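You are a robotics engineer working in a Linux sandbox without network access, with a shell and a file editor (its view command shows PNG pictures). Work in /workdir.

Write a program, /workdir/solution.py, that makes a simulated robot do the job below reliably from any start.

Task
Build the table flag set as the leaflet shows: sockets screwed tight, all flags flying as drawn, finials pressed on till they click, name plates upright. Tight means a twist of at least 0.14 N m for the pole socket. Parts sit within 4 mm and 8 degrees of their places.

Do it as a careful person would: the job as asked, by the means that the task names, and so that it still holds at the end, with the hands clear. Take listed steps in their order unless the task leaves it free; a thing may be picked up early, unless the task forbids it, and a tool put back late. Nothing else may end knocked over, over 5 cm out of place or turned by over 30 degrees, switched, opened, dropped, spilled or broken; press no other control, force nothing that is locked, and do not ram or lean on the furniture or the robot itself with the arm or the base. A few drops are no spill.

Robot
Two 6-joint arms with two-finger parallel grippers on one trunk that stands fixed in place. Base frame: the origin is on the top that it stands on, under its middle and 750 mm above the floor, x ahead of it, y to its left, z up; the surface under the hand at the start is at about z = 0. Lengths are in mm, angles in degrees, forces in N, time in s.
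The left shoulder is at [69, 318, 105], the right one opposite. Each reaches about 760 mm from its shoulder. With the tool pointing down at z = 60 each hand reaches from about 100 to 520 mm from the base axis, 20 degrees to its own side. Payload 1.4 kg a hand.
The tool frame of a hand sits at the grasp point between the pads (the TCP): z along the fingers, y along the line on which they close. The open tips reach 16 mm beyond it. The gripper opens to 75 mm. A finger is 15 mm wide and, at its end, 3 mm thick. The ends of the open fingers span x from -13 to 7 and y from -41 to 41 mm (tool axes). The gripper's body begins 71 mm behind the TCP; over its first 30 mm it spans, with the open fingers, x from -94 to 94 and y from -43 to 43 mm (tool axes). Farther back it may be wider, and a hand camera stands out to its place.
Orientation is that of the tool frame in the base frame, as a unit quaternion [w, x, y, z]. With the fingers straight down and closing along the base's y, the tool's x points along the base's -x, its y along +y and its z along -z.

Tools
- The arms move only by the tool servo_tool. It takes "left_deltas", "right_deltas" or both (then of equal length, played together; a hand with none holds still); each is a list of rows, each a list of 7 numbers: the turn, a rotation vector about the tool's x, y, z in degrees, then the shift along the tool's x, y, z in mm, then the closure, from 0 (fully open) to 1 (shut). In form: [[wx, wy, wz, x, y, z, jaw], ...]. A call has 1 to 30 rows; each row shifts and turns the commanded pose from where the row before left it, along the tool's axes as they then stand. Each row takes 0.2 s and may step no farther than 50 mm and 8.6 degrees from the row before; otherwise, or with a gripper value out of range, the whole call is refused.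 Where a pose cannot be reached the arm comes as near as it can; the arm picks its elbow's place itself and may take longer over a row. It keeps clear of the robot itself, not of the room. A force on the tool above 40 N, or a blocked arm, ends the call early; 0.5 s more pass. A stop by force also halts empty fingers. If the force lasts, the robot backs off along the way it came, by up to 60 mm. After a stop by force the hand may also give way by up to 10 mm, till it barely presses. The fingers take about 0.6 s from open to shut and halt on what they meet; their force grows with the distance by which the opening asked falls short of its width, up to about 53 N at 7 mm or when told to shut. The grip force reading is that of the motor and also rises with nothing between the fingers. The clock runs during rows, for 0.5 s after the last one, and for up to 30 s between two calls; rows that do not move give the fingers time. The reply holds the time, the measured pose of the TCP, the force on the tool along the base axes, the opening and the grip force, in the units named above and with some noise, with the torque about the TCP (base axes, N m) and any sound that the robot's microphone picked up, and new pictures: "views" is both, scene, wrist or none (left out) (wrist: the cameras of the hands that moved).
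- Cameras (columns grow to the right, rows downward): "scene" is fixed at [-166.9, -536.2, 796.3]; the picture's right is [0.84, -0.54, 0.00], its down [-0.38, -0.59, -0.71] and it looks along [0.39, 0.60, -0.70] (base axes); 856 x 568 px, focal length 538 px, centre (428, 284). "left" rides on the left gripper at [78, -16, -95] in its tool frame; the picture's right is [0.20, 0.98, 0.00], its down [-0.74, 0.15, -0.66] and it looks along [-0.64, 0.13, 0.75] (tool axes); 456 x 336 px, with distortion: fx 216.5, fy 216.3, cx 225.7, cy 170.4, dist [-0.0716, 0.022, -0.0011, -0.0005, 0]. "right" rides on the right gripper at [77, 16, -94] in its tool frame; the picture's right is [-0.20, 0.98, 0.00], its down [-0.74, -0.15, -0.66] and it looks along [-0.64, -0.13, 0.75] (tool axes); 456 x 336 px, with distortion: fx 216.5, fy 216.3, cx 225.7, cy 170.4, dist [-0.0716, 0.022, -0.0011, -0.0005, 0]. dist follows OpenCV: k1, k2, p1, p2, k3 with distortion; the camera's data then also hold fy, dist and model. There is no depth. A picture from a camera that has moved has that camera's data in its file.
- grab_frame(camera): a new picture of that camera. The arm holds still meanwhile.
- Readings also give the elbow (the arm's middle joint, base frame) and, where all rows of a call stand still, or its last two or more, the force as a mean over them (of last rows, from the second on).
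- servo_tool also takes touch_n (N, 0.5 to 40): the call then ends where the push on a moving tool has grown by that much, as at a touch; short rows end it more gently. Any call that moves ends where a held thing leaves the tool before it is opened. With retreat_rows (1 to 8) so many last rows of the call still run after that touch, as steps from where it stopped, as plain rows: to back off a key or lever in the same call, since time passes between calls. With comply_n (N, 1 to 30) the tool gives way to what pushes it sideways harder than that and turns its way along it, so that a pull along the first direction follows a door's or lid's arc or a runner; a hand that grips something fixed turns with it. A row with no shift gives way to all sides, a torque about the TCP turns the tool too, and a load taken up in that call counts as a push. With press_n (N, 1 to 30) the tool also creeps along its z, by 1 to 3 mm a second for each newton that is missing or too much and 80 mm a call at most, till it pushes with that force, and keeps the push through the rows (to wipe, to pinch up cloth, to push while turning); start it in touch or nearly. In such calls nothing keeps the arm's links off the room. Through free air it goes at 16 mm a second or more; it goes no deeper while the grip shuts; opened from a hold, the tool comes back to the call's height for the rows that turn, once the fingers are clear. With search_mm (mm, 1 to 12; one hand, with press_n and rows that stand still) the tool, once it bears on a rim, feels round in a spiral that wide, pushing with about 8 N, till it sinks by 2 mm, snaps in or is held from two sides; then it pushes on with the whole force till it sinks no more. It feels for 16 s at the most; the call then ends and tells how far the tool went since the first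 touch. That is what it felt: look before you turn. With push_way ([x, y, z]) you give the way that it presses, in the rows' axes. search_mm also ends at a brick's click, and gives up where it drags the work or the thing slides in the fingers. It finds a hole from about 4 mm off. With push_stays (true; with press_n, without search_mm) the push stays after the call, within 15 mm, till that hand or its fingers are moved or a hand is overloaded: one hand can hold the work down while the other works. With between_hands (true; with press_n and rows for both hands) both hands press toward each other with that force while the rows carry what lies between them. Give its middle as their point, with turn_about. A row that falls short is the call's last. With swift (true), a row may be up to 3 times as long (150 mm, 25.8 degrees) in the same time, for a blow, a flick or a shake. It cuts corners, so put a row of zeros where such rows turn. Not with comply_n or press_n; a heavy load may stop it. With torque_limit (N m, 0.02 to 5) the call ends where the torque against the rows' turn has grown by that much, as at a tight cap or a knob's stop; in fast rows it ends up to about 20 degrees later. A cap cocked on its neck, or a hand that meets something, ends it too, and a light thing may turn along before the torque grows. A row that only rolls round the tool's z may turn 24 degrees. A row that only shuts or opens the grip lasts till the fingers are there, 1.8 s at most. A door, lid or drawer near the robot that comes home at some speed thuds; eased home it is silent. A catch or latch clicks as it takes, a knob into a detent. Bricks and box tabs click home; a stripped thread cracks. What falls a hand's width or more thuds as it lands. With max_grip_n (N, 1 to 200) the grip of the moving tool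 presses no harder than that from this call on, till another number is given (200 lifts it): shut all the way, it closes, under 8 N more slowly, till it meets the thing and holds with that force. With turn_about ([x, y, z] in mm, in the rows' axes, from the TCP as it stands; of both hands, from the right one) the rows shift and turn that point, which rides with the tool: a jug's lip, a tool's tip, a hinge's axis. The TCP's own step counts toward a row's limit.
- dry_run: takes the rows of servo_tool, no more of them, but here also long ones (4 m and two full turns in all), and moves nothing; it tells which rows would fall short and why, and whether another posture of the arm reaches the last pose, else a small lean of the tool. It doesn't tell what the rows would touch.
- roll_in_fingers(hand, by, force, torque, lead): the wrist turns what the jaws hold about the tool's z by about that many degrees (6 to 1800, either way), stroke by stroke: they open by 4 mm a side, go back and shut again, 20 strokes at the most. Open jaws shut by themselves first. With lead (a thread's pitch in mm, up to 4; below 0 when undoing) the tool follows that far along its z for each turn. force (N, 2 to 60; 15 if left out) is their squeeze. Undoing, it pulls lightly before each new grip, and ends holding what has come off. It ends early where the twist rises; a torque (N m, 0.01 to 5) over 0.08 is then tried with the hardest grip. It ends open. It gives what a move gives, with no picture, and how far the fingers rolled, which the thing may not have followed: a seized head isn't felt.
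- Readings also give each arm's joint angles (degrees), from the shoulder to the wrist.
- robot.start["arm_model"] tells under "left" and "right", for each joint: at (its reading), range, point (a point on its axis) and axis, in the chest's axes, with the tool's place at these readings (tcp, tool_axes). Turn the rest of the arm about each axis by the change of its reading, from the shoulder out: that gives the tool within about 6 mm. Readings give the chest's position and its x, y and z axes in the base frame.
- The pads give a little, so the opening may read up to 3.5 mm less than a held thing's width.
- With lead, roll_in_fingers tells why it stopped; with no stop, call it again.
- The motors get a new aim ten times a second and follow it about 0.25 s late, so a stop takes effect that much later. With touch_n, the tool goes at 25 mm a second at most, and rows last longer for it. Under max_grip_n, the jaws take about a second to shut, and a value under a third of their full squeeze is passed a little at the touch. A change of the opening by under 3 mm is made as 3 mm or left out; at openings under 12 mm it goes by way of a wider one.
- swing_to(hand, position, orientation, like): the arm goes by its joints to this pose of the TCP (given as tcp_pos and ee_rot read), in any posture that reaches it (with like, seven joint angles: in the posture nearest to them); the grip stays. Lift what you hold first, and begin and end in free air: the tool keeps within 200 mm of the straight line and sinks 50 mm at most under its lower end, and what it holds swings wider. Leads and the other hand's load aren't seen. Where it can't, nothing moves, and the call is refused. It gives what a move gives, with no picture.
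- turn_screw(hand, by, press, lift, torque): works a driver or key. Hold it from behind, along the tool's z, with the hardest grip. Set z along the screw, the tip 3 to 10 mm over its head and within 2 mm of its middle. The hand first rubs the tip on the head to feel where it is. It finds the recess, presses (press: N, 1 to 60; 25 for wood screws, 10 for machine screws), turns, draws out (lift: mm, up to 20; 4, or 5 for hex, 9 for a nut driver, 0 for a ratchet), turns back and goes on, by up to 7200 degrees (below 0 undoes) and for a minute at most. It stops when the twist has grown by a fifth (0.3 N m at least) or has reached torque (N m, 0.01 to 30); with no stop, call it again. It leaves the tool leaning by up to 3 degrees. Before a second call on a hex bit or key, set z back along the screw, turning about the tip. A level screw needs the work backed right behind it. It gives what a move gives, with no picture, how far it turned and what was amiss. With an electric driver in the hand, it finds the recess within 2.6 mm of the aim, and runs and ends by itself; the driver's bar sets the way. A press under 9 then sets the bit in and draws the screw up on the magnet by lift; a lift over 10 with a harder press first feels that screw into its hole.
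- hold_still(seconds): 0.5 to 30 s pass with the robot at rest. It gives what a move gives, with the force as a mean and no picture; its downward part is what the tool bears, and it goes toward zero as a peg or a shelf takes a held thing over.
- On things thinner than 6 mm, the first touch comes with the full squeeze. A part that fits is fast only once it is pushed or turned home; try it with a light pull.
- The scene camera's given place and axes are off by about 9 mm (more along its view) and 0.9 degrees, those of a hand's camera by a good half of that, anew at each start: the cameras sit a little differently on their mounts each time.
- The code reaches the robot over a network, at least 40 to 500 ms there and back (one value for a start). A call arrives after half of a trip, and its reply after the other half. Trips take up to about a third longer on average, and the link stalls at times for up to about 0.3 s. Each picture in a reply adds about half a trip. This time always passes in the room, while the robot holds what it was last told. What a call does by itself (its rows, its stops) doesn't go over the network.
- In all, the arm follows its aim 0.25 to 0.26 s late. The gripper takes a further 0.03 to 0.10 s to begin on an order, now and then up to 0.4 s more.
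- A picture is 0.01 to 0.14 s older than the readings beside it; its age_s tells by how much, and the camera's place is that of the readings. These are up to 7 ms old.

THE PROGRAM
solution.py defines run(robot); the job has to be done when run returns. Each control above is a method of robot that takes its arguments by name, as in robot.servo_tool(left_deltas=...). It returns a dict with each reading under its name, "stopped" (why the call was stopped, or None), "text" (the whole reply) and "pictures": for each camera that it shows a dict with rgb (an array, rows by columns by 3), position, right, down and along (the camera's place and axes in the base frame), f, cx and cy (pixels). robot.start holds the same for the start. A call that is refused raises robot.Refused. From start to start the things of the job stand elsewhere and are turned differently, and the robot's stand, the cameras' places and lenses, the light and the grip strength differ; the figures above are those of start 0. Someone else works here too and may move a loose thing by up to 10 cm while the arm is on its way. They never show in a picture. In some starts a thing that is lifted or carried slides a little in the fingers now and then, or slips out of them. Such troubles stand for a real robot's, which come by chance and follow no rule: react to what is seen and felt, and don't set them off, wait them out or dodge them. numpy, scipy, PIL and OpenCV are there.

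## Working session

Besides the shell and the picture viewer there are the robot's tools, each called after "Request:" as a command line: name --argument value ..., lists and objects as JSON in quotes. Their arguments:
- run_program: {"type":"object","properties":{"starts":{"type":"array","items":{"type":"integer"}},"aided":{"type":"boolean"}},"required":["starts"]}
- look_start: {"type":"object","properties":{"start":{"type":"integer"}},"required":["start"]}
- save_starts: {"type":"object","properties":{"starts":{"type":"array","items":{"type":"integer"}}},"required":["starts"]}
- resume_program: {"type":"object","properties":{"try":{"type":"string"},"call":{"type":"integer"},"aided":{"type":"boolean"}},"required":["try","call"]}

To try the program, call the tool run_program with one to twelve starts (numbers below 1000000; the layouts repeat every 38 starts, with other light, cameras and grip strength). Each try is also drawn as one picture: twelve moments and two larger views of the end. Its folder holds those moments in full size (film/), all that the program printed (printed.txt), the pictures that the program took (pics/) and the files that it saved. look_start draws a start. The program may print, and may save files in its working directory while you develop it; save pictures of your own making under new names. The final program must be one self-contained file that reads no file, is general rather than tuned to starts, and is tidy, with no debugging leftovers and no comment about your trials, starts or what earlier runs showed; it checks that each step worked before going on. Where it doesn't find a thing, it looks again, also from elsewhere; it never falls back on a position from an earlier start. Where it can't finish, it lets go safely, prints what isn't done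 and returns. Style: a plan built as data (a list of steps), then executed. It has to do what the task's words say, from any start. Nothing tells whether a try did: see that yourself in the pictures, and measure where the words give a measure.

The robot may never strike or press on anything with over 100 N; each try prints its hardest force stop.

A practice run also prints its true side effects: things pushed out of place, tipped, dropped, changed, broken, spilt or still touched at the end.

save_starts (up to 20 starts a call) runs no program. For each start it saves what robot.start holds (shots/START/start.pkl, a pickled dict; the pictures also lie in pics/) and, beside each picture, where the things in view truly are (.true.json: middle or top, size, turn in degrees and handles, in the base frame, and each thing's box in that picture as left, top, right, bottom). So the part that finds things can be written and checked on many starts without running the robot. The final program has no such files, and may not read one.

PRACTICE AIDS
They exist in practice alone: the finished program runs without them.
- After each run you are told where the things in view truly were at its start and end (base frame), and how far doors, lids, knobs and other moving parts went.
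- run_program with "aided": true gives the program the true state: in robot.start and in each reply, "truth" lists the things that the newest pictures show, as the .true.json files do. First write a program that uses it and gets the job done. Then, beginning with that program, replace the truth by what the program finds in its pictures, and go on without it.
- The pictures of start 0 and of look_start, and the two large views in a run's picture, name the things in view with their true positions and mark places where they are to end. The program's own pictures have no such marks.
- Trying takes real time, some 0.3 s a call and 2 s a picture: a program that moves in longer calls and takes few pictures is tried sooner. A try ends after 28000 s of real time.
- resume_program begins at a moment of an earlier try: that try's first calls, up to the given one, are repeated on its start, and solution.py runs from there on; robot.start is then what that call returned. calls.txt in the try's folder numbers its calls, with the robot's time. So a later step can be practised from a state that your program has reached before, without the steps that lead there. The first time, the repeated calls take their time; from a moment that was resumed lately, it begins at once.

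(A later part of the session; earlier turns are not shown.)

View /workdir/v/a.png

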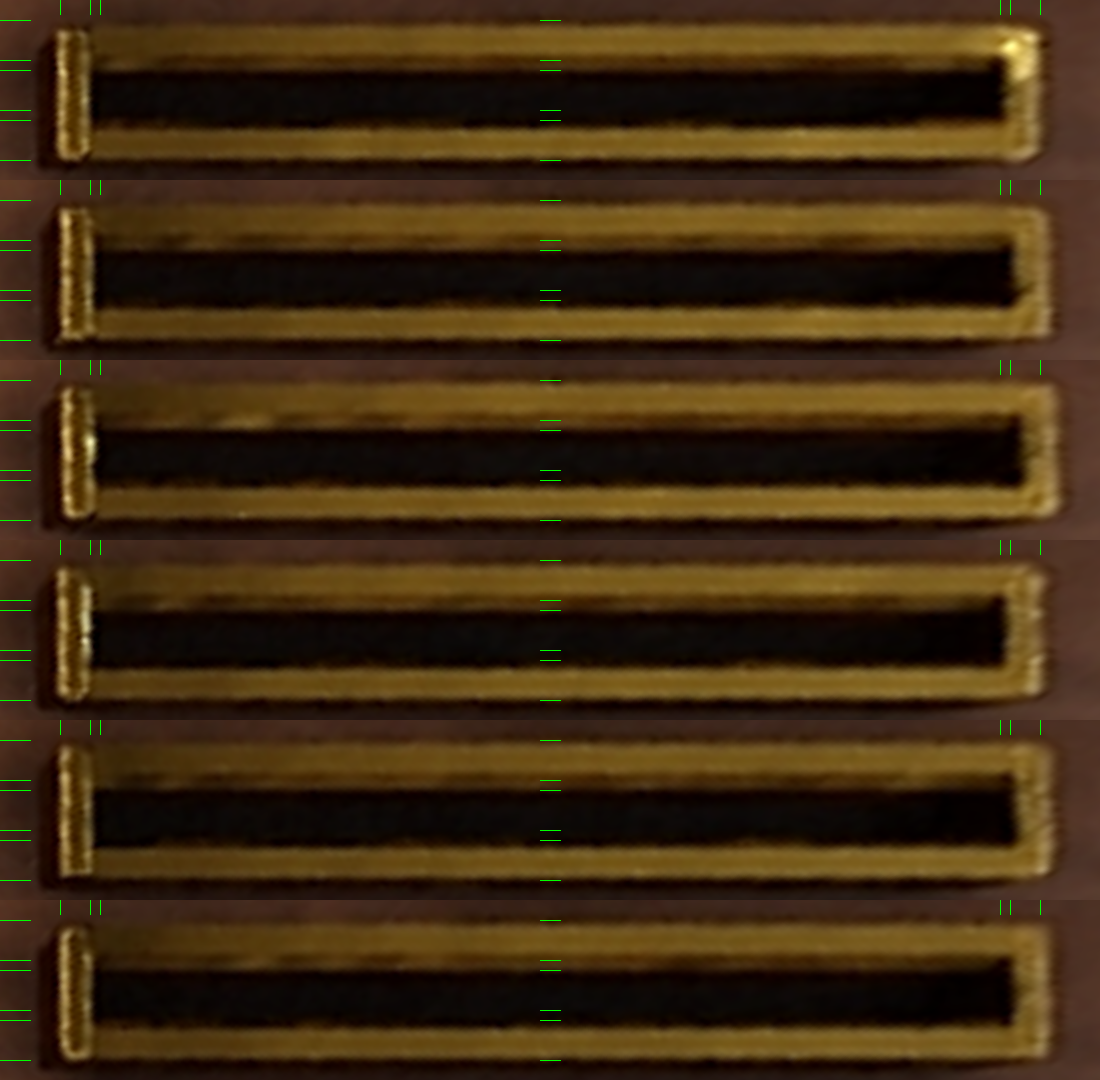

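```bash
cd /workdir; cat src/j_moves.py src/k_stock.py src/n_sockets.py src/o_poles.py
```

```text
# ---------------------------------------------------------------- choosing how to hold and move a part

APPROACH = 40.0  # the straight last stretch to a grip, along the fingers
NEEDED = 4.0  # the least room for the hand at its work; the fingertips may come nearer


class Grips:
    """The ways to hold a kind of part: the tool's poses in the part's frame, and what each costs.

    In the given frame, the pads meet the part at (x, 0, height), depth beyond the TCP, and the tool leans by tilt
    from z toward a heading. The fingers are sent press farther, till they touch what the part lies on; a part that
    rolls may turn round its z as they shut."""

    def __init__(self, kind, width, opening, force, cost, xs, heights, headings, tilts, depths, frame=np.eye(4), press=0.0, rolls=False):
        self.kind, self.width, self.opening, self.force, self.press, self.rolls = kind, width, opening, force, press, rolls
        x, height, tilt, depth = grid(xs, heights, tilts, depths)
        self.tools, self.costs, free = np.zeros((0, 4, 4)), np.zeros(0), None
        for towards in headings:
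            tools = frame @ shift(x, 0, height) @ turn(Z, towards) @ turn(Y, 180 - tilt) @ shift(0.3 * (TIP - depth), 0, -depth)
            if free is None or abs(kind.size[X] - kind.size[Y]) > 1:
                free = self.fitting(tools)
            self.tools = np.concatenate([self.tools, tools[free]])
            self.costs = np.concatenate([self.costs, (cost(x, height, tilt, depth) + np.zeros(len(x)))[free]])

    def fitting(self, tools):
        """At which of the tool poses nothing but the pads meets the part."""
        part, free = Thing(self.kind, np.eye(4)), np.ones(len(tools), bool)
        for gap, back in ((self.width, 0), (self.opening, 0), (self.opening, 12), (self.opening, 30)):
            balls = moved_balls(tools[free] @ shift(z=-back), gripper_balls(1, gap))
            room = part.distance(balls[..., :3].reshape(-1, 3)).reshape(balls.shape[:2]) - balls[..., 3]
            free[free] = (room.min(1) > -0.45) & (room[:, 2 * len(FINGER_BALLS):].min(1) > 5)
        return free


@dataclass
class Move:
    cost: float
    arm: Arm
    grips: Grips
    grasp: np.ndarray
    goal: np.ndarray
    resting: np.ndarray = None  # how the thing will lie, if the goal is only a stop on the table


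def work_hand(arm, grips):
    """The gripper's balls as it opens for a grip, shrunk toward the tips by what these may come nearer."""
    balls = arm.hand(grips.opening, load=False)
    balls[:, 3] -= np.interp(balls[:, 2], (-30, 5), (0, NEEDED - 0.3))
    return balls


def reach_costs(arm, tools, rise):
    """What it costs to come near the joints' limits at these tool poses, on the way in and above them."""
    postures = arm.solve(np.array([tools, tools @ shift(z=-APPROACH), shift(z=rise) @ tools]))
    leeway, elbow = arm.leeway(postures).min(0), np.nan_to_num(postures[..., 2]).min(0)
    return np.where((leeway > 2.5) & (elbow > 37), 2 * ramp(leeway, 16, 2) ** 2 + 5 * ramp(elbow, 70, 37) ** 2, np.inf)


def push_costs(arm, tools, force):
    """What it costs in the wrist's strain to push down with a force at these tool poses."""
    postures = np.nan_to_num(arm.solve(tools))
    strain = arm.push_offset(postures, force)
    return np.where(arm.leeway(postures + strain) > 0, (np.abs(strain).max(-1) / 20) ** 2, np.inf)


def room_costs(space, tools, rise):
    """What it costs to come near the things round about at these tool poses, on the way in and above them."""
    costs = np.zeros(len(tools))
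    for T in (tools, tools @ shift(z=-APPROACH / 2), tools @ shift(z=-APPROACH), shift(z=rise / 2) @ tools, shift(z=rise) @ tools):
        alive = np.flatnonzero(np.isfinite(costs))
        if len(alive):
            room = space.clearance(np.nan_to_num(space.arm.solve(T[alive])))
            costs[alive] = np.maximum(costs[alive], np.where(room > 1.5, 3 * ramp(room, 16, NEEDED) ** 2 + 6 * ramp(room, NEEDED, 1.5), np.inf))
    return costs


def above_table(tools, hand):
    return (tools[:, 2, :3] @ hand[:, :3].T + tools[:, 2, 3:] - hand[:, 3]).min(1) > NEEDED - 1


def cheap_first(items, costs, most):
    order = np.argsort(costs)[:min(most, np.isfinite(costs).sum())]
    return items[order], costs[order]


def pick_options(cell, arm, thing, grips, rise, skip=()):
    """The grips, cheapest first, by which an arm can take a thing and lift it by rise, with their costs."""
    sunk = -gap_to_things(moved_balls(thing.pose, np.pad(thing.kind.corners, ((0, 0), (0, 1)))), cell.all(POLE_BOARD, FLAG_BOARD))
    tools, hand = shift(z=np.clip(sunk, 0, 3)) @ thing.pose @ grips.tools, work_hand(arm, grips)
    alive = np.flatnonzero((np.abs(tools[:, 2, Y]) < 0.55) & (tools[:, 2, Z] < 0.2) & above_table(tools, hand))
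    costs = grips.costs[alive] + reach_costs(arm, tools[alive], rise) + 8 * tools[alive, 2, Y] ** 2
    alive, costs = cheap_first(alive, costs, 900)
    alive, costs = cheap_first(alive, costs + room_costs(cell.space(arm, hand, [thing, *skip]), tools[alive], rise), 400)
    return grips.tools[alive], costs


def cheapest_move(cell, arm, thing, grips, grasps, costs, goals, goal_costs, rise, skip=(), force=0):
    """The best pair of one of the grasps and one of the goals, where the thing comes down from rise above it."""
    if not len(grasps) or not len(goals):
        return None
    goal, grasp = grid(np.arange(len(goals)), np.arange(len(grasps)))
    totals = costs[grasp] + (goal_costs + np.zeros(len(goals)))[goal]
    order, space, best = np.argsort(totals, kind="stable"), cell.space(arm, work_hand(arm, grips), [thing, *skip]), None
    for pairs in np.array_split(order, len(order) // 3000 + 1):
        if best is not None and totals[pairs[0]] > best.cost - 0.3:
            break
        pairs = pairs[above_table(goals[goal[pairs]] @ grasps[grasp[pairs]], space.hand)]
        tools = goals[goal[pairs]] @ grasps[grasp[pairs]]
        pairs, sums = cheap_first(pairs, totals[pairs] + reach_costs(arm, tools, rise) + (push_costs(arm, tools, force) if force else 0), 600)
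        for first in range(0, len(pairs), 100):
            if best is not None and sums[first] > best.cost - 0.3:
                break
            batch = pairs[first:first + 100]
            full = sums[first:first + 100] + room_costs(space, goals[goal[batch]] @ grasps[grasp[batch]], rise)
            if full.min() < (np.inf if best is None else best.cost):
                best = Move(full.min(), arm, grips, grasps[grasp[batch[full.argmin()]]], goals[goal[batch[full.argmin()]]])
    return best


def cheapest(moves):
    return min((move for move in moves if move is not None), key=lambda move: move.cost, default=None)


def all_round(at, step=15):
    """A pose, turned to every heading about its own z."""
    return at @ turn(Z, np.arange(0, 360, step))


def squared_up(T):
    """The pose of a round part, turned about its own z till its y is level and its x points down."""
    return T @ turn(Z, np.degrees(np.arctan2(-T[2, Y], -T[2, X])))


# ---------------------------------------------------------------- taking stock

TABLE = np.array([(0, -750), (580, 750)])
SURE = 0.5  # the score from which a thing counts as found


def look_again(cell, point, views, distance=230):
    """One more view of a point, from a side that the given views don't have, if a camera can get there."""
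    try:
        cell.views.append(cell.look_at(point, distance, apart_from=views))
        return cell.views[-1:]
    except Trouble as trouble:
        print(trouble)
        return []


def find_for_sure(cell, kind, count, low, high):
    """So many things of a kind. Where they don't show clearly, the hands look closer, and then all over the area."""
    spots = [np.array([x, y, 10]) for x in np.linspace(low[0], high[0], 4)[1:-1] for y in np.arange(low[1] + 80, high[1], 160)]
    checked, extra = [], []
    for _ in range(len(spots) + 2 * count + 2):
        found = search(kind, cell.views, low, high, cell.others(), count)
        doubtful = [thing.middle() for thing in found if thing.score < SURE]
        if len(found) == count and not doubtful:
            return found
        fresh = [spot for spot in doubtful if sum(length(spot - old) < 40 for old in checked) < 2] or spots
        if not fresh:
            break
        checked.append(fresh.pop(0))
        extra += look_again(cell, checked[-1], extra[-1:])
    if len(found) < count or found[-1].score < 0.25:
        raise Trouble(f"not every {kind.name} is to be seen")
    return found


def furnish_boards(cell, boards):
    """Tells the two boards apart by what stands on them, and adds them with their poles and plates."""
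    def dressed(board, half_turn, kind, loads, places):
        stand = Thing(kind, board.pose @ turn(Z, half_turn), board.score)
        starts = [stand.pose @ shift(x, y, BOARD_TOP) for x, y in places]
        return [stand] + [fit_thing(load, start, best_views(cell.views, carry(start, [load.middle])[0], 40, 7), [stand], (2,) * 6, (5, 3, 2))
                          for load, start in zip(loads, starts)]

    for kind, loads, places in ((FLAG_BOARD, PLATES, RACKS), (POLE_BOARD, (POLE,) * 3, HOLDERS)):
        board, things = max(((board, dressed(board, half_turn, kind, loads, places)) for board in boards for half_turn in (0, 180)),
                            key=lambda choice: sum(thing.score for thing in choice[1]))
        boards.remove(board)
        cell.things += things


def take_stock(cell):
    """Calibrates the arms, and finds the parts and what stands round them."""
    points = cell.calibrate()
    cell.things += [*find_leaflet(points), *find_tray(cell.views)]
    cell.things += find_for_sure(cell, BASE, 1, *TABLE)
    flags = []
    for _ in FLAGS:
        rest = [kind for kind in FLAGS if kind not in [flag.kind for flag in flags]]
        flags += sorted((flag for kind in rest for flag in search(kind, cell.views, *TABLE, cell.others() + flags)), key=lambda flag: flag.score)[-1:]
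    cell.things += flags
    furnish_boards(cell, find_for_sure(cell, BOARD, 2, *TABLE))
    cell.change_frame(levelling(cell.all(BASE, POLE_BOARD, FLAG_BOARD)), cell.others(MAST, *FEET))
    cell.things.remove(UNSEEN)
    cell.bare = bare_table(cell.views)
    middle = cell.all(POLE_BOARD)[0].pose[:2, 3]
    for kind in (SOCKET, FINIAL):
        cell.things += find_for_sure(cell, kind, 3, middle - 250, middle + 250)
    for kind in FLAGS:
        if not any(flag.score > 0.7 * SURE for flag in cell.all(kind)):
            cell.things = cell.others(*cell.all(kind))
            middle = cell.all(FLAG_BOARD)[0].pose[:2, 3]
            cell.things += find_for_sure(cell, kind, 1, middle - 300, middle + 300)
    cell.views = []


# ---------------------------------------------------------------- sockets

ROUND = np.arange(0, 360, 15)
SOCKET_GRIPS = Grips(SOCKET, 17.3, 31, 25, lambda x, height, tilt, depth: ((height - 28) / 6) ** 2 + (tilt / 60) ** 2 + ((depth - 6) / 7) ** 2,
                     [0], (22, 26, 30, 34), ROUND, np.arange(-135, 136, 7.5), (2, 6, 9.5, 12.5))
SOCKET_END_GRIPS = Grips(SOCKET, 38, 50, 25, lambda x, height, tilt, depth: 2 + ((depth - 6) / 7) ** 2,
                         [0], [0], (0, 180), np.arange(-180, 180, 7.5), (2, 6, 9.5), shift(z=19) @ turn(X, 90))
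SOCKET_RESTS = ((SOCKET.rests[0], (0, 8, -8, 15, -15, 22, -22, 28, -28)), (SOCKET.rests[1], (0, -11, 10, -22, 20)))
SOCKET_SEATED = 22.0
STROKE_STEP = 7.5


def socket_errand(cell, socket, stud):
    def move(arm, grips, grasps, costs):
        fit = (lean(grasps) > 115) & (grips is SOCKET_GRIPS)
        return cheapest_move(cell, arm, socket, grips, grasps[fit], costs[fit], all_round(seat(cell, stud, SOCKET_SEATED)), 0, LIFT)

    return Errand(socket, (SOCKET_GRIPS, SOCKET_END_GRIPS), LIFT, move, SOCKET_RESTS)


def place_socket(cell, k):
    socket = cell.loose(SOCKET)[0]
    move = fetch(cell, socket_errand(cell, socket, STUDS[k]))
    move.goal = seat(cell, STUDS[k], SOCKET_SEATED) @ turn(Z, heading(inverse(cell.base.pose) @ move.goal))
    insert(cell, move, cell.base, STUD_TOP + 3.3 - SOCKET_SEATED, (1.4, 1.4), 7)
    push(move.arm, 4)
    print("    pushed to", (inverse(seat(cell, STUDS[k], 0)) @ socket.pose)[:3, 3])
    let_go(move.arm)
    socket.pose, cell.mounted[SOCKET, k] = seat(cell, STUDS[k], SOCKET_SEATED + 2), socket
    withdraw(move.arm, 30)


def best_stroke(cell, socket):
    """The arm, and the tool's poses in the socket's frame, for a long clockwise stroke with the tool near upright."""
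    choices = []
    for arm, tilt in itertools.product(cell.arms, (0, 12, -12, 25, -25, 40, 55)):
        grasps = turn(Z, np.arange(720, 0, -STROKE_STEP)) @ shift(z=27) @ turn(Y, 180 - tilt) @ shift(2.5, 0, -6)
        tools = socket.pose @ grasps
        costs = reach_costs(arm, tools, 10)
        near = np.isfinite(costs)
        costs[near] += room_costs(cell.space(arm, work_hand(arm, SOCKET_GRIPS), [socket]), tools[near], 10)
        for rows, first in itertools.product(range(5, 28, 2), range(len(grasps) // 2)):
            choices.append((60 / rows + abs(tilt) / 12 + 0.6 * costs[first:first + rows].mean(), arm, grasps[first:first + rows]))
    cost, arm, grasps = min(choices, key=lambda choice: choice[0])
    if not np.isfinite(cost):
        raise Trouble("no hand gets round the socket")
    return arm, grasps


def screw_socket(cell, k):
    """Turns the socket stroke by stroke till it seats, and then on with the hardest grip till the twist is well above what is asked."""
    socket = cell.mounted[SOCKET, k]
    arm, grasps = best_stroke(cell, socket)
    print("    stroke", arm.name, len(grasps), 180 - lean(grasps[0]))
    arm.grips, seated, turned = SOCKET_GRIPS, False, 0

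    def round_socket(angles):
        return arm.postures(socket.pose @ turn(Z, -np.asarray(angles)) @ grasps[0])

    cell.go(arm, arm.postures(socket.pose @ grasps[0] @ shift(z=-30)), SOCKET_GRIPS.opening)
    sight_base(cell, [arm.look()], socket.pose[:3, 3])
    arm.glide(socket.pose @ grasps[0], 8)
    for count in itertools.count(1):
        arm.settle(round_socket(0))
        arm.set_opening(0, max_grip_n=200 if seated else 20)
        if not gripping(arm) or turned > 7 * 360:
            raise Trouble("the socket doesn't screw onto its stud")
        aims, arm.way = arm.aims_for(round_socket(np.arange(2, 41, 2) if seated else STROKE_STEP * np.arange(1, len(grasps))))
        stop = arm.drive(aims, torque_limit=0.24 if seated else 0.15)
        stroke = wrap(-heading(inverse(socket.pose) @ arm.tool @ inverse(grasps[0])) - 120) + 120
        print(f"    turned {stroke:.0f} stop {bool(stop)} w {arm.width:.1f}", arm.reply[arm.name + "_wrist_torque"], (inverse(socket.pose) @ arm.tool @ inverse(grasps[0]))[:3, 3])
        arm.set_opening(SOCKET_GRIPS.opening)
        if stop and seated and stroke < 16:
            break
        seated, turned = bool(stop), turned + max(stroke, 30)
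        arm.follow(round_socket(np.linspace(stroke, 0, int(abs(stroke) / 8) + 2)[1:]))
        if count % 3 == 0:
            sight_base(cell, [arm.look()], socket.pose[:3, 3])
    socket.pose = seat(cell, STUDS[k], SOCKET_SEATED)
    withdraw(arm, 30)


# ---------------------------------------------------------------- poles

POLE_GRIPS = Grips(POLE, 7.7, 24, 30, lambda x, height, tilt, depth: ((height - 60) / 45) ** 2 + ((abs(tilt) - 55) / 40) ** 2 + ((depth - 5) / 7) ** 2,
                   [0], (48, 56, 64, 100, 120, 140), ROUND, np.arange(-130, 131, 10), (2, 6, 10))
POLE_SEATED = 36.0
COLLAR_TOP, POLE_TOP = POLE_SEATED + 83, POLE_SEATED + 158


def pole_errand(cell, pole, stud):
    def move(arm, grips, grasps, costs):
        return cheapest_move(cell, arm, pole, grips, grasps, costs, all_round(seat(cell, stud, POLE_SEATED)), 0, 40)

    return Errand(pole, (POLE_GRIPS,), 40, move)


def place_pole(cell, k):
    pole = cell.loose(POLE)[0]
    move = fetch(cell, pole_errand(cell, pole, STUDS[k]))
    arm = move.arm
    insert(cell, move, cell.base, SOCKET_SEATED + 38 - POLE_SEATED, (1.3, 1.3), 10)
    lower(arm, POLE_SEATED, 4)
    let_go(arm)
    pole.pose, cell.mounted[POLE, k] = seat(cell, STUDS[k], POLE_SEATED), pole
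    withdraw(arm)
```

```bash
cd /workdir; cat src/p_flags.py src/q_finials.py src/g_planning.py
```

```text
# ---------------------------------------------------------------- flags

def both_ways(angles):
    return np.outer((1, -1), angles).ravel()


def bite(tilt, depth):
    """How far a fingertip reaches past the middle of a rod that crosses the pad at that depth."""
    return (TIP - depth) * np.abs(np.sin(np.radians(tilt))) + 5.7 * np.abs(np.cos(np.radians(tilt)))


SLEEVE_GRIPS = Grips(FLAGS[0], 14.6, 28, 20, lambda x, height, tilt, depth: ((height - 30) / 20) ** 2 + ((abs(tilt) - 65) / 50) ** 2 + ((depth - 6) / 7) ** 2,
                     [0], (22, 36, 48), ROUND, both_ways(range(30, 151, 10)), (4, 9), rolls=True)
PINCH_GRIPS = Grips(FLAGS[0], 14.6, 22, 20, lambda x, height, tilt, depth: 8 / np.maximum(bite(tilt, depth), 0.1) + ((height - 30) / 20) ** 2 + ((abs(tilt) - 90) / 16) ** 2,
                    [0], (18, 30, 42), both_ways([*range(52, 73, 4), *range(108, 129, 4)]), both_ways(range(70, 111, 10)), np.arange(11.5, 16, 0.7), press=2.5, rolls=True)
CLOTH_GRIPS = Grips(FLAGS[0], 1.2, 18, 20, lambda x, height, tilt, depth: 1 + ((x - 30) / 35) ** 2 + ((abs(tilt) - 55) / 60) ** 2,
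                    (25, 50, 78), (14, 30, 46), (0, 180), np.arange(-170, 171, 10), (8,))
FLAG_END_GRIPS = Grips(FLAGS[0], 60, 72, 15, lambda x, height, tilt, depth: 2 + ((depth - 8) / 7) ** 2,
                       [0], [0], (0, 180), np.arange(-180, 180, 7.5), (6, 9.5, 12), shift(z=30) @ turn(X, 90))
FLAG_RESTS = tuple((lying, (0, -10, 10)) for lying in FLAGS[0].rests[1:])
CLOTH_TOP = COLLAR_TOP + 58


def free_swing(cell, flag, k):
    """The angles from the base's x, to either side, at which a flag can hang on its pole and still be swung home."""
    angles = np.arange(0, 360, 10)
    balls = moved_balls(seat(cell, STUDS[k], COLLAR_TOP) @ turn(Z, angles), flag.kind.balls)
    free = gap_to_things(balls, cell.others(flag, cell.mounted[POLE, k])) > 2
    return np.r_[0, angles[1:][np.cumprod(free[1:]) > 0], -angles[1:][np.cumprod(free[:0:-1]) > 0]]


def flag_errand(cell, flag, k):
    yaws = np.unique(wrap(free_swing(cell, flag, k)))
    goals = seat(cell, STUDS[k], COLLAR_TOP) @ turn(Z, yaws)

    def move(arm, grips, grasps, costs):
        return None if grips is FLAG_END_GRIPS else cheapest_move(
            cell, arm, flag, grips, grasps, costs, goals, (yaws != 0) + np.abs(yaws) / 70, POLE_TOP - COLLAR_TOP + 17)

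    return Errand(flag, (SLEEVE_GRIPS, PINCH_GRIPS, CLOTH_GRIPS, FLAG_END_GRIPS), 40, move, FLAG_RESTS)


def hang_flag(cell, k):
    flag = cell.all(FLAGS[k])[0]
    move = fetch(cell, flag_errand(cell, flag, k))
    arm = move.arm
    print("    flag yaw", heading(inverse(cell.base.pose) @ move.goal), arm.grips.width, arm.grips.opening)
    insert(cell, move, Thing(BARE_TOP, seat(cell, STUDS[k], POLE_TOP)), POLE_TOP - COLLAR_TOP, (1.3, 1.3), 10, watched=True)
    lower(arm, COLLAR_TOP, 5, max_grip_n=4)
    let_go(arm)
    flag.pose, cell.mounted[flag.kind, k] = seat(cell, STUDS[k], COLLAR_TOP) @ turn(Z, heading(inverse(cell.base.pose) @ flag.pose)), flag
    withdraw(arm)


def sight_flag(cell, k):
    """Finds how a flag hangs on its pole, and gives its angle from the base's x."""
    flag, pole = cell.mounted[FLAGS[k], k], cell.mounted[POLE, k]
    hung = seat(cell, STUDS[k], COLLAR_TOP) @ turn(Z, heading(inverse(cell.base.pose) @ flag.pose))
    views, others = [], cell.others(flag, pole)
    for count in (2, 1, 1):
        views = look_round(cell, carry(hung, [(35, 0, 40)])[0], 190, count, views, skip=[flag, pole], elevation=50)
        best = max((fit_thing(flag.kind, start, views, others, (1.5, 1.5, 1, 1.2, 1.2, 8), pivot=(0, 0, 0))
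                    for start in [hung] + likely_turns(flag.kind, hung, views, np.arange(0, 360, 4))), key=lambda seen: seen.score + seen.support)
        print(f"    flag seen {best.score:.2f} {best.support:.2f}", untwist(inverse(seat(cell, STUDS[k], COLLAR_TOP)) @ best.pose))
        if best.support > 0.6:
            break
    if not best.support > 0.4:
        raise Trouble(f"the {flag.kind.name} is not to be seen on its pole")
    flag.pose = best.pose
    return heading(inverse(cell.base.pose) @ flag.pose)


def pushing_poses(axis, postures, radius, angles, way):
    """For each posture of the shut fingers, the tool's poses as their tips touch a cloth that hangs at these angles round an axis."""
    tips = moved_balls(postures, gripper_balls(1, 0)[:2 * len(FINGER_BALLS)])
    sunk = -13 - (tips[..., 2] - tips[..., 3]).min(-1)
    tips[..., 2] += sunk[:, None]
    dipped = np.sqrt(np.maximum(tips[..., 3] ** 2 - np.maximum(tips[..., 2], 0) ** 2, 0))
    cloths = axis @ turn(Z, angles)
    ahead = way * cloths[:, :3, Y]
    reach = np.where(dipped[..., None] > 0, tips[..., :3] @ ahead.T + dipped[..., None], -np.inf).max(1) + 0.6
    middle = np.average(tips[..., :3], 1, np.broadcast_to(dipped[..., None], tips[..., :3].shape)) @ cloths[:, :3, X].T
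    places = cloths[:, :3, 3] + (radius - middle)[..., None] * cloths[:, :3, X] - reach[..., None] * ahead + sunk[:, None, None] * UP
    return pose(postures[:, None, :3, :3], places)


def best_push(cell, k, start, end):
    """An arm and a path of its tool that push the cloth from one angle round to another, or else half of the way."""
    flag, axis, way = cell.mounted[FLAGS[k], k], seat(cell, STUDS[k], CLOTH_TOP), np.sign(end - start)
    axis[:2, 3] = flag.at(0, 0, 52)[:2] if abs(start) < 30 else cell.mounted[POLE, k].at(0, 0, 135)[:2]
    towards, tilt, roll = grid(np.arange(0, 360, 20), (10, 20, 30, 42, 55), np.arange(0, 360, 30))
    postures, choices = turn(Z, towards) @ turn(Y, 180 - tilt) @ turn(Z, roll), []
    for share, radius, arm in itertools.product((1, 0.5), (72, 55, 38), cell.arms):
        if choices and share < 1:
            break
        ends = start - 12 * way, start + share * (end - start)
        tools = pushing_poses(axis, postures, radius, np.linspace(*ends, int(abs(ends[1] - ends[0]) / 25) + 2), way)
        costs = tilt / 25 + (72 - radius) / 12 + reach_costs(arm, tools.reshape(-1, 4, 4), 25).reshape(tools.shape[:2]).max(1)
        hopeful, costs = cheap_first(np.arange(len(tools)), costs, 40)
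        space = cell.space(arm, arm.hand(0), [flag])
        space.things.append(obstacle("sleeve", flag.kind.solids[:1], flag.pose))
        costs += room_costs(space, tools[hopeful].reshape(-1, 4, 4), 25).reshape(len(hopeful), tools.shape[1]).max(1)
        if np.isfinite(costs).any():
            angles = ends[0] + (ends[1] - ends[0]) * np.r_[0, eased(int(abs(ends[1] - ends[0]) / 3) + 3)]
            choices.append((costs.min(), arm, pushing_poses(axis, postures[hopeful[[costs.argmin()]]], radius, angles, way)[0]))
    if not choices:
        raise Trouble(f"no finger gets to the {flag.kind.name}")
    return min(choices, key=lambda choice: choice[0])[1:]


def fly_flag(cell, k):
    """Swings a flag round its pole with a fingertip till it flies along the base."""
    flag, end = cell.mounted[FLAGS[k], k], None
    for count in range(8):
        angle = sight_flag(cell, k)
        if abs(angle) < max(2.2, 0.7 * count):
            return
        end = 0 if end is None or abs(angle) > 8 else np.clip(end - 0.8 * angle, -5, 5)
        swing = free_swing(cell, flag, k)
        if not swing.min() - 20 < angle < swing.max() + 20:
            angle -= np.sign(angle) * 360
        arm, tools = best_push(cell, k, angle, end)
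        print("    push", arm.name, angle, 180 - lean(tools[0]), len(tools))
        cell.go(arm, arm.postures(shift(z=25) @ tools[0]), 0)
        arm.glide(tools[0], 6)
        arm.follow(arm.postures(tools[1:]))
        print("    pushed", offset(arm.tool, tools[-1]))
        arm.glide(shift(*(6 * unit(tools[-2, :3, 3] - tools[-1, :3, 3]) + 2 * UP)) @ arm.tool, 4)
        arm.glide(shift(z=28) @ arm.tool, 8)
        flag.pose = seat(cell, STUDS[k], COLLAR_TOP)
    raise Trouble(f"the {flag.kind.name} doesn't stay along the base")


# ---------------------------------------------------------------- finials

FINIAL_GRIPS = Grips(FINIAL, 15.2, 27, 25, lambda x, height, tilt, depth: ((height - 10) / 4) ** 2 + (tilt / 60) ** 2 + ((depth - 7) / 7) ** 2,
                     [0], (7, 9.5, 12), ROUND, np.arange(-135, 136, 7.5), (3, 6, 9.5, 11, 12.5))
FINIAL_END_GRIPS = Grips(FINIAL, 27.5, 40, 10, lambda x, height, tilt, depth: 2 + ((depth - 6) / 7) ** 2,
                         [0], [0], (0, 180), np.arange(-180, 180, 7.5), (6, 9.5, 12), shift(z=13.75) @ turn(X, 90))
FINIAL_RESTS = ((FINIAL.rests[0], (0, 8, -8, 15, -15)), (FINIAL.rests[1], (0, -11, 10, -22, 20)))
FINIAL_SEATED = POLE_TOP - 9
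PRESSES = (9, 15, 20, 24, 27, 30, 33)


def lowest_tip(grasps, width):
    """How low the fingers reach beside the part that they hold, in its frame."""
    tips = moved_balls(grasps, gripper_balls(1, width)[:2 * len(FINGER_BALLS)])
    return np.where(length(tips[..., :2]) < width / 2 + 4, tips[..., 2] - tips[..., 3], 99).min(-1)


def leaning_top(cell, k):
    """Where a pole's top is to be expected: the weight of the cloth tips it a little in its socket."""
    return seat(cell, STUDS[k], POLE_TOP) @ shift(x=3.5)


def finial_errand(cell, finial, k):
    goals = all_round(leaning_top(cell, k) @ shift(z=FINIAL_SEATED - POLE_TOP))

    def move(arm, grips, grasps, costs):
        fit = (lean(grasps) > 100) & (lowest_tip(grasps, grips.width) > -2) & (grips is FINIAL_GRIPS)
        return cheapest_move(cell, arm, finial, grips, grasps[fit], costs[fit], goals, 0, LIFT, force=27)

    return Errand(finial, (FINIAL_GRIPS,), LIFT, move, FINIAL_RESTS)


def press_finial(cell, k):
    """Puts a finial on a pole and presses ever harder till it is heard to click."""
    finial = cell.loose(FINIAL)[0]
    move = fetch(cell, finial_errand(cell, finial, k))
    arm = move.arm
    arm.heard = ""
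    insert(cell, move, Thing(CLAD_TOP, leaning_top(cell, k)), POLE_TOP - FINIAL_SEATED, (1.2, 1.2), 8, watched=True)
    arm.set_opening(0, max_grip_n=200)
    entered = arm.tool[:3, 3]
    for force in PRESSES:
        if "snap" in arm.heard or length(arm.tool[:3, 3] - entered) > 16:
            break
        push(arm, force)
        print("    press", force, arm.tool[:3, 3] - entered, arm.force, arm.width, arm.heard)
    push(arm, 0)
    if "snap" not in arm.heard:
        arm.glide(shift(z=20) @ arm.tool, 4)
        raise Trouble("the finial doesn't click")
    arm.settle(arm.solve(pose(arm.tool[:3, :3], entered - 2.5 * UP)))
    let_go(arm)
    finial.pose, cell.mounted[FINIAL, k] = leaning_top(cell, k) @ shift(z=FINIAL_SEATED - POLE_TOP), finial
    withdraw(arm)


# ---------------------------------------------------------------- keeping clear

FAR = 30.0  # clearances beyond this all count the same
TRAVEL_MARGIN = 14.0
JOINT_WEIGHTS = np.array([1.3, 1.3, 1.1, 1, 1, 0.9])


def gap_to_things(balls, things):
    """For each set of balls (..., n, 4), the least gap to the table and the things."""
    flat = balls.reshape(-1, 4)
    gaps = np.minimum(flat[:, 2] - flat[:, 3], FAR)
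    lows, highs = (flat[:, :3] - flat[:, 3:] - FAR).T.copy(), (flat[:, :3] + flat[:, 3:] + FAR).T.copy()
    low_all, high_all = lows.min(1), highs.max(1)
    for thing in things:
        low, high = thing.bounds()
        if (low < high_all).all() and (high > low_all).all():
            near = np.flatnonzero(np.all([(lows[k] < high[k]) & (highs[k] > low[k]) for k in range(3)], 0))
            if len(near):
                gaps[near] = np.minimum(gaps[near], thing.distance(flat[near, :3]) - flat[near, 3])
    return gaps.reshape(balls.shape[:-1]).min(-1)


def gap_between(some, others):
    apart = length(some[..., :, None, :3] - others[..., None, :, :3]) - some[..., :, None, 3] - others[..., None, :, 3]
    return apart.min((-1, -2))


class Space:
    """The room that one arm has: things stand in it, and the other arm keeps still in the given posture."""

    def __init__(self, arm, things, other, other_joints, hand):
        self.arm, self.things, self.hand = arm, things, hand
        rough = other.hand(other.width)[2 * len(FINGER_BALLS) - 1:]
        self.other = np.concatenate([other.body(other_joints), moved_balls(other.frames(other_joints)[6], np.concatenate([rough, FINGER_HULL]))])

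    def clearance(self, q):
        q = np.atleast_2d(q)
        if len(q) > 400:
            return np.concatenate([self.clearance(part) for part in np.array_split(q, len(q) // 300 + 1)])
        tool, body = self.arm.frames(q)[:, 6], self.arm.body(q)
        hand = moved_balls(tool, self.hand)
        gaps = gap_to_things(np.concatenate([hand, body[:, 4:]], 1), self.things)
        rough = np.concatenate([hand[:, 2 * len(FINGER_BALLS)::2], hand[:, 2 * len(FINGER_BALLS) + len(HAND_BALLS)][:, None],
                                moved_balls(tool, FINGER_HULL)], 1)
        gaps = np.minimum(gaps, gap_between(rough, body[:, :12]) - 4)
        return np.minimum(gaps, gap_between(np.concatenate([rough, body[:, 6:]], 1), self.other) - 10)

    def route(self, start, goal):
        """Postures through which the arm gets from start to goal in straight lines of its joints, or None."""
        ends = np.array([start, goal])
        end_tools, end_gaps = self.arm.frames(ends)[:, 6], self.clearance(ends)

        def slack(q):
            tools = self.arm.frames(q)[:, 6]
            away = length(tools[:, None, :3, 3] - end_tools[:, :3, 3]) + 50 * length(tools[:, None, :3, Z] - end_tools[:, :3, Z])
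            return self.clearance(q) - np.minimum(TRAVEL_MARGIN, (end_gaps - 1.5 + 0.12 * away).min(1))

        def open_way(a, b):
            return slack(np.linspace(a, b, int(np.abs(a - b).max() / 1.6) + 3)).min() >= 0

        if open_way(start, goal):
            return [goal]
        rng = np.random.default_rng(0)
        for count in (60, 220):
            rises = [nudge(tool, np.r_[back * -tool[:3, Z] + up * UP, 0, 0, 0]) for tool in end_tools
                     for back, up in ((0, 35), (0, 80), (0, 140), (40, 0), (90, 0), (40, 60), (90, 120))]
            share = rng.choice([0, 1, 0.5, 0.25, 0.75], (count, 1))
            strewn = start + share * (goal - start) + rng.normal(size=(count, 6)) * rng.choice([6, 14, 28], (count, 1)) - (0, 12, 0, 6, 0, 0)
            stops = np.concatenate([np.nan_to_num(self.arm.solve(np.array(rises)), nan=999), strewn])
            stops = stops[length(stops) < 900]
            stops = np.clip(stops, JOINT_LOW + self.arm.build.zero + 3, JOINT_HIGH + self.arm.build.zero - 3)
            stops = np.concatenate([ends, stops[slack(stops) >= 1]])
            costs, checked = length((stops[:, None] - stops) * JOINT_WEIGHTS) + 25, set()
            costs[0, 1] = costs[1, 0] = 0
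            for _ in range(count):
                previous = csgraph.dijkstra(costs, indices=0, return_predecessors=True)[1]
                if previous[1] < 0:
                    break
                chain = [1]
                while chain[-1]:
                    chain.append(previous[chain[-1]])
                for a, b in zip(chain, chain[1:]):
                    if (a, b) not in checked and not open_way(stops[a], stops[b]):
                        costs[a, b] = costs[b, a] = 0
                        break
                    checked.add((a, b))
                else:
                    return list(stops[chain[-2::-1]])
        return None
```

```bash
cd /workdir; cat src/h_search.py; sed -n '/^class Kind/,/^def moved_balls/p' src/b_shapes.py; grep -n "^def \|^class " src/d_vision.py src/a_geometry.py
```

```text
# ---------------------------------------------------------------- finding things

SHOWY = (BASE, SOCKET, FINIAL, TRAY, *FLAGS, *PLATES)


def best_views(views, point, radius, count):
    """Views that show much of a ball round a point, from near and from different sides."""
    ball = point + radius * np.array([(0, 0, 0), (1, 0, 0), (-1, 0, 0), (0, 1, 0), (0, -1, 0), (0, 0, 0.3)])
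    ways = np.array([view.camera[:3, 3] - point for view in views])
    worth, chosen = np.array([view.shows(ball) for view in views]) / (length(ways) + radius), []
    least = 0.2 * worth.max()
    while len(chosen) < count and worth.max() > least:
        chosen.append(worth.argmax())
        worth *= 1 - 0.4 * ramp(unit(ways) @ unit(ways[chosen[-1]]), 0.9, 1)
        worth[chosen[-1]] = 0
    return [views[k] for k in chosen]


def colour_spots(views, colour, height, width, low, high):
    """The places at that height, best first, where the views agree on a patch of the colour up to that wide."""
    step = max(2.5, width / 12)
    points = np.dstack(np.broadcast_arrays(*np.meshgrid(np.arange(low[0], high[0], step), np.arange(low[1], high[1], step)), float(height)))
    total, voters = 0, 1e-3
    for view in views:
        weight = (200 / (length(points - view.camera[:3, 3]) + 50)) ** 3
        votes, say = view.votes(colour, view.pixels(points))
        total, voters = total + weight * votes, voters + weight * say
    share = cv2.GaussianBlur(np.float32(ramp(total / voters, -0.6, 0.8) * (voters > 0.03)), (0, 0), width / step / 3.5)
    patch = cv2.morphologyEx(share, cv2.MORPH_TOPHAT, np.ones((int(3 * width / step) | 1,) * 2, np.uint8))
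    peaks = (patch >= cv2.dilate(patch, np.ones((int(width / step) | 1,) * 2, np.uint8))) & (patch > 0.04)
    return points[peaks][np.argsort(-patch[peaks])]


def agreement(kind, poses, views, stride=1):
    """For each pose, how well the views show the kind's colours where its surface would be; about 1 at best."""
    total, weights = 0, 1e-9
    for view in views:
        to_camera, votes, voters, whole = inverse(view.camera) @ poses, 0, 0, 1e-9
        for colour, skin in kind.skin.items():
            local, normals = carry(to_camera, skin[::stride, :3]), skin[::stride, 3:] @ np.swapaxes(to_camera[:, :3, :3], 1, 2)
            facing = np.maximum(-np.einsum("nij,nij->ni", normals, local), 0) / length(local) * stride / kind.area
            vote, say = view.votes(colour, to_pixels(local))
            votes, voters, whole = votes + (facing * vote).sum(1), voters + (facing * say).sum(1), whole + facing.sum(1)
        weight = 200 / length(view.camera[:3, 3] - poses[:, :3, 3].mean(0))
        total = total + weight * np.maximum(votes, -0.3 * voters)
        weights = weights + weight * (0.2 * whole + 0.8 * voters) * (0.8 + 0.2 / whole)
    return total / weights


def rough_poses(kind, spot, views):
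    """A few resting poses near a spot that go best with the colours in the views, and the best one's agreement."""
    reach = kind.size.max()
    steps = np.linspace(-0.35, 0.35, 3 if reach < 50 else 6) * min(reach, 120)
    x, y, z, yaw, rest = grid(steps, steps, (0, BOARD_TOP)[:1 + (reach < 150)], np.arange(0, 360, 20 if reach < 50 else 12), range(len(kind.rests)))
    poses = shift(spot[0] + x, spot[1] + y, z) @ turn(Z, yaw) @ kind.rests[rest]
    hopeful = np.argsort(-agreement(kind, poses, views[:4], stride=4 if reach < 50 else 12))[:400]
    poses, groups = poses[hopeful], (rest * 4 + yaw // 90)[hopeful]
    scores = agreement(kind, poses, views, stride=2)
    order = np.argsort(-scores)
    return scores.max(), poses[order[np.sort(np.unique(groups[order], return_index=True)[1])[:6]]]


def match_colours(kind, poses, views):
    """The best three of the poses, each moved about till it goes best with the colours in the views."""
    reach, tilts, rng = kind.size.max(), 0.6 * (len(kind.rests) > 1), np.random.default_rng(0)
    spread = np.r_[np.array([1, 1, max(tilts, 0.15)]) * min(reach / 7, 12), np.array([tilts, tilts, 1]) * min(12, 900 / reach)]
    poses = poses @ shift(*kind.middle)
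    for count, scale in zip(np.linspace(6, 3, 12).astype(int), np.geomspace(1, 0.08, 12)):
        poses = poses[:count]
        moves = rng.normal(size=(len(poses), 30, 6)) * (rng.random((len(poses), 30, 6)) < 0.5) * spread * scale
        moves[:, 0] = 0
        tried = nudge(poses[:, None], moves)
        tried[..., 2, 3] -= np.minimum(carry(tried, kind.corners - kind.middle)[..., 2].min(-1) + 3, 0)
        scores = agreement(kind, tried.reshape(-1, 4, 4) @ shift(*-kind.middle), views, 1 + (scale > 0.3)).reshape(len(poses), -1)
        poses = tried[np.arange(len(poses)), scores.argmax(1)][np.argsort(-scores.max(1))]
    return poses @ shift(*-kind.middle)


def fit_thing(kind, start, views, others, slack=None, reaches=(7, 4, 3, 2), pivot=None):
    """The thing with its outline fitted to the views, scored from 0 to about 1 by edges and colours."""
    slack = (5, 5, 5) + (min(15, 800 / kind.size.max()),) * 3 if slack is None else slack
    near = [other for other in others if other.distance(carry(start, [kind.middle]))[0] < 200 and other.kind is not LEAFLET]
    blockers = [piece for other in near for piece in other.pieces()]
    fit = fit_outline(kind.drawn, start, views, slack, blockers, reaches, pivot=kind.middle if pivot is None else pivot)
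    colours = agreement(kind, fit.pose[None], views)[0] if kind.colours else fit.support
    return Thing(kind, fit.pose, float(np.sqrt(fit.support * max(colours, 0.01)) * ramp(fit.count, 0, 30)), fit.support if fit.count > 12 else np.nan)


def right_way_round(thing, views, others):
    """The best of the poses in which a thing with much the same outline could be lying."""
    if thing.kind in FLAGS:
        flips = [shift(49, 0, 30) @ turn(axis, 180) @ shift(-49, 0, -30) for axis in (X, Y, Z)]
    elif thing.kind in (BASE, BOARD):
        flips = [turn(Z, 180 if thing.kind is BASE else 90)]
    else:
        flips = [shift(*thing.kind.middle) @ turn(X, 180) @ shift(*-thing.kind.middle)]
    return max([thing] + [fit_thing(thing.kind, thing.pose @ flip, views, others) for flip in flips], key=Thing.merit)


def search(kind, views, low, high, others, count=1):
    """Things of a kind that the views show between two corners of the table, the likeliest first; the others are known."""
    reach = kind.size.max()
    views = [view.without([other for other in others if other.kind in SHOWY]) for view in views]
    heights, seeds, found = carry(kind.rests, [kind.middle])[:, 0, 2] + BOARD_TOP / 2, [], []
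    for height in (heights.min(), heights.max()) if np.ptp(heights) > 10 else (heights.mean(),):
        for colour in kind.colours[:1 + (kind is FLAGS[2])]:
            for spot in colour_spots(views, colour, height, 0.6 * reach, low, high)[:2 * count + 2]:
                near = best_views(views, spot, 0.3 * reach, 6 if reach < 50 else 9)
                if near:
                    seeds.append((*rough_poses(kind, spot, near), near))
    for score, poses, near in sorted(seeds, key=lambda seed: -seed[0])[:2 * count + 1]:
        if score > 0 and all(thing.score < 0.6 or thing.distance(carry(poses[0], [kind.middle]))[0] > 4 for thing in found):
            best = max((fit_thing(kind, start, near, others) for start in match_colours(kind, poses, near)), key=Thing.merit)
            found.append(right_way_round(best, near, others))
    found.sort(key=lambda thing: -thing.score - 0.5 * thing.merit())
    return [thing for k, thing in enumerate(found) if all(length(thing.middle() - better.middle()) > 0.4 * reach for better in found[:k])][:count]


def find_tray(views):
    """The tray of laundry, if there is one: its heap shows by its colour, its walls by their edges."""
    for spot in colour_spots(views, "brass", 95, 170, (60, -900), (800, 900))[:1]:
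        near, heap = best_views(views, spot, 100, 9), [(HEAP, shift(spot[0] - 10, spot[1] + 15))]
        fits = [fit_outline(TRAY.solids[:1], shift(spot[0] + x, spot[1] + y), near, (20, 20, 2, 0.3, 0.3, 5), heap, (12, 8, 5, 3, 2))
                for x, y in zip(*grid((-15, 5, 25), (0, 20, 40)))]
        yield Thing(TRAY, max(fits, key=lambda fit: fit.support).pose)


def find_leaflet(points):
    """The leaflet, as the steep plane that holds most of the matched points beyond the work."""
    points = points[(points[:, 2] > 15) & (points[:, 2] < 400) & (points[:, 0] > 330) & (points[:, 0] < 800) & (np.abs(points[:, 1]) < 650)]
    if len(points) < 30:
        return
    a, b, c = points[np.random.default_rng(0).integers(len(points), size=(3, 3000))]
    normals = unit(np.cross(b - a, c - a))
    on = (np.abs(points @ normals.T - (normals * a).sum(1)) < 4) & (np.abs(normals[:, 2]) < 0.7) & (length(normals) > 0.5)
    points = points[on[:, on.sum(0).argmax()]]
    middle = points.mean(0)
    front = np.linalg.svd(points - middle, full_matrices=False)[2][2]
    front *= -np.sign(front[0])
    across = unit(np.cross(UP, front))
    up = np.cross(front, across)
    along = (points - middle) @ across
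    along = along[np.abs(along - np.median(along)) < 300]
    yield Thing(LEAFLET, pose(np.column_stack([across, up, front]), middle + across * np.percentile(along, (2, 98)).mean() - up * middle[2] / up[2]))


def bare_table(views):
    """Points of the table within easy reach where the views show nothing but its top."""
    points = np.dstack(np.broadcast_arrays(*np.meshgrid(np.arange(130, 440, 10), np.arange(-480, 480, 10)), 0.0))
    votes, voters = np.sum([view.votes("pale", view.pixels(points)) for view in views], 0)
    bare = cv2.erode(np.uint8(votes > -0.3 * voters), np.ones((5, 5), np.uint8))
    return points[::2, ::2][bare[::2, ::2] > 0]


def levelling(flat_things):
    """The change of frame that puts the feet of these things on z = 0."""
    feet = np.concatenate([carry(thing.pose, np.column_stack(grid((-1, 1), (-1, 1), [0])) * thing.kind.size * 0.4) for thing in flat_things])
    slope_x, slope_y, height = np.linalg.lstsq(np.column_stack([feet[:, :2], np.ones(len(feet))]), feet[:, 2], rcond=None)[0]
    return twist((0, 0, -height, -np.degrees(slope_y), np.degrees(slope_x), 0))
class Kind:
    """A sort of thing: its pieces, the colours that give it away, the ways it may rest, as (roll, pitch), and its inner edges."""

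    def __init__(self, name, solids, colours=(), rests=((0, 0),), rims=()):
        self.name, self.solids, self.colours, self.drawn = name, solids, colours, solids + list(rims)
        self.corners = np.concatenate([solid.corners for solid in solids])
        self.balls = np.concatenate([solid.balls() for solid in solids])
        self.middle, self.size = (self.corners.min(0) + self.corners.max(0)) / 2, np.ptp(self.corners, axis=0)
        self.rests = np.array([turn(X, roll) @ turn(Y, pitch) @ shift(*-self.middle) for roll, pitch in rests])
        self.rests[:, 2, 3] -= carry(self.rests, self.corners)[..., 2].min(1)
        self.skin = {colour: np.zeros((0, 6)) for colour in colours}
        for solid in solids:
            if solid.colour in colours:
                points, normals = solid.skin(int(np.clip(solid.radius ** 2 / 25, 60, 900)))
                bare = np.all([other.distance(points + 0.05 * unit(normals)) > 0 for other in solids], 0)
                self.skin[solid.colour] = np.concatenate([self.skin[solid.colour], np.hstack([points, normals])[bare]])
        self.area = sum(length(skin[:, 3:]).sum() for skin in self.skin.values()) / 4


@dataclass(eq=False)
class Thing:
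    kind: Kind
    pose: np.ndarray
    score: float = 0.0
    support: float = 0.0

    def pieces(self):
        return [(solid, self.pose) for solid in self.kind.solids]

    def merit(self):
        """How likely this pose is among others of the same thing, by the pictures and by the ways in which it can rest."""
        return self.score + np.nan_to_num(self.support) - 0.25 * ramp(np.abs(lean(self.kind.rests) - lean(self.pose)).min(), 8, 25)

    def bounds(self):
        corners = carry(self.pose, self.kind.corners)
        return corners.min(0), corners.max(0)

    def at(self, *point):
        return carry(self.pose, [point])[0]

    def middle(self):
        return self.at(*self.kind.middle)

    def distance(self, points):
        local = carry(inverse(self.pose), points)
        return np.min([solid.distance(local) for solid in self.kind.solids], 0)


def obstacle(name, solids, at=np.eye(4)):
    return Thing(Kind(name, solids), at)


# ---------------------------------------------------------------- the robot's own shape

OPENING, TIP = 75.0, 15.7
# A finger's cross-sections in tool axes: z, front x, back x, thickness.
FINGER = np.array([(TIP, 5.8, -5.6, 2.7), (-11.5, 6, -28.5, 7.4), (-38, 6, -47, 18.5), (-50, 6, -90, 23), (-62, 6, -92, 23)])
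FINGER_PIECES = {side: [Solid([(x, side * y, z) for z, front, back, thick in FINGER[k:k + 2] for x in (front, back) for y in (0, thick)], "grip")
                        for k in range(4)] for side in (1, -1)}
PALM = box((-94, 13), (-45, 45), (-105, -52))


def finger_balls():
    balls = []
    for z, count in ((14.3, 4), (10, 4), (5, 4), (0, 4), (-6, 5), (-13, 5), (-21, 4), (-30, 4), (-40, 4), (-54, 6)):
        front, back, thick = (np.interp(-z, -FINGER[:, 0], FINGER[:, k]) for k in (1, 2, 3))
        balls += [(x, thick / 2, z, thick / 2) for x in np.linspace(front - thick / 2, back + thick / 2, count)]
    return np.array(balls)


FINGER_BALLS = finger_balls()
FINGER_HULL = np.array([(-5, 0, 0, 22), (-25, 0, -35, 38)])
HAND_BALLS = np.array([(x, y, -73, 14) for x in (-82, -56, -30, -4) for y in (-31, -10, 10, 31)]
                      + [(-83, y, -100, 14) for y in (-25, 0, 25)] + [(-44, 0, z, 32) for z in (-100, -130, -165)]
                      + [(x, 0, -122 + (x + 15) / 8, 13) for x in (-5, 15, 35, 55, 70)])
LINK_BALLS = (np.array([(0, 0, -75, 50), (5, 0, -35, 46), (20, 0, 0, 48)]),
              np.array([(0, 0, z, 38) for z in (50, 95, 140, 185, 225)] + [(0, 0, 264, 48)]),
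              np.array([(-35, 0, 35, 42)] + [(-60, 0, z, 33) for z in (75, 115, 155, 195)] + [(-60, 0, 245, 38)]),
              np.array([(0, 0, 74, 34), (-58, 0, 74, 40), (-45, 0, 35, 30)]))


def moved_balls(T, balls):
src/d_vision.py:8:def straighten(picture):
src/d_vision.py:18:def sample(image, pixels):
src/d_vision.py:23:def to_pixels(points):
src/d_vision.py:27:def to_rays(pixels):
src/d_vision.py:31:class View:
src/d_vision.py:97:class Outline:
src/d_vision.py:107:def trace(solids, T, view, blockers):
src/d_vision.py:142:def rays_at(pixels, depth):
src/d_vision.py:146:def clip_near(corners, near=20.0):
src/d_vision.py:153:def find_edges(outline, solids, view, reach):
src/d_vision.py:176:def outline_motion(outline, T, view, centre):
src/d_vision.py:186:class Fit:
src/d_vision.py:193:def fit_outline(solids, start, views, slack, blockers=(), reaches=(6, 3, 2), prior=None, pivot=(0, 0, 0)):
src/d_vision.py:231:def best_shift(solids, T, views, reach):
src/a_geometry.py:17:class Trouble(Exception):
src/a_geometry.py:24:def pose(rotation=np.eye(3), position=(0, 0, 0)):
src/a_geometry.py:31:def shift(x=0.0, y=0.0, z=0.0):
src/a_geometry.py:35:def turn(axis, degrees):
src/a_geometry.py:45:def twist(vector):
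src/a_geometry.py:52:def untwist(T):
src/a_geometry.py:56:def inverse(T):
src/a_geometry.py:61:def carry(T, points):
src/a_geometry.py:66:def nudge(T, vector):
src/a_geometry.py:72:def offset(T, origin):
src/a_geometry.py:77:def length(vector):
src/a_geometry.py:81:def unit(vector):
src/a_geometry.py:85:def wrap(degrees):
src/a_geometry.py:89:def heading(T, axis=X):
src/a_geometry.py:93:def lean(T):
src/a_geometry.py:98:def grid(*axes):
src/a_geometry.py:114:def links(root, q, tool=TOOL):
src/a_geometry.py:123:def solve_joints(root, goal, tool=TOOL):
src/a_geometry.py:140:def joint_torques(frames, points, force):
src/a_geometry.py:146:def weight_torques(q):
```

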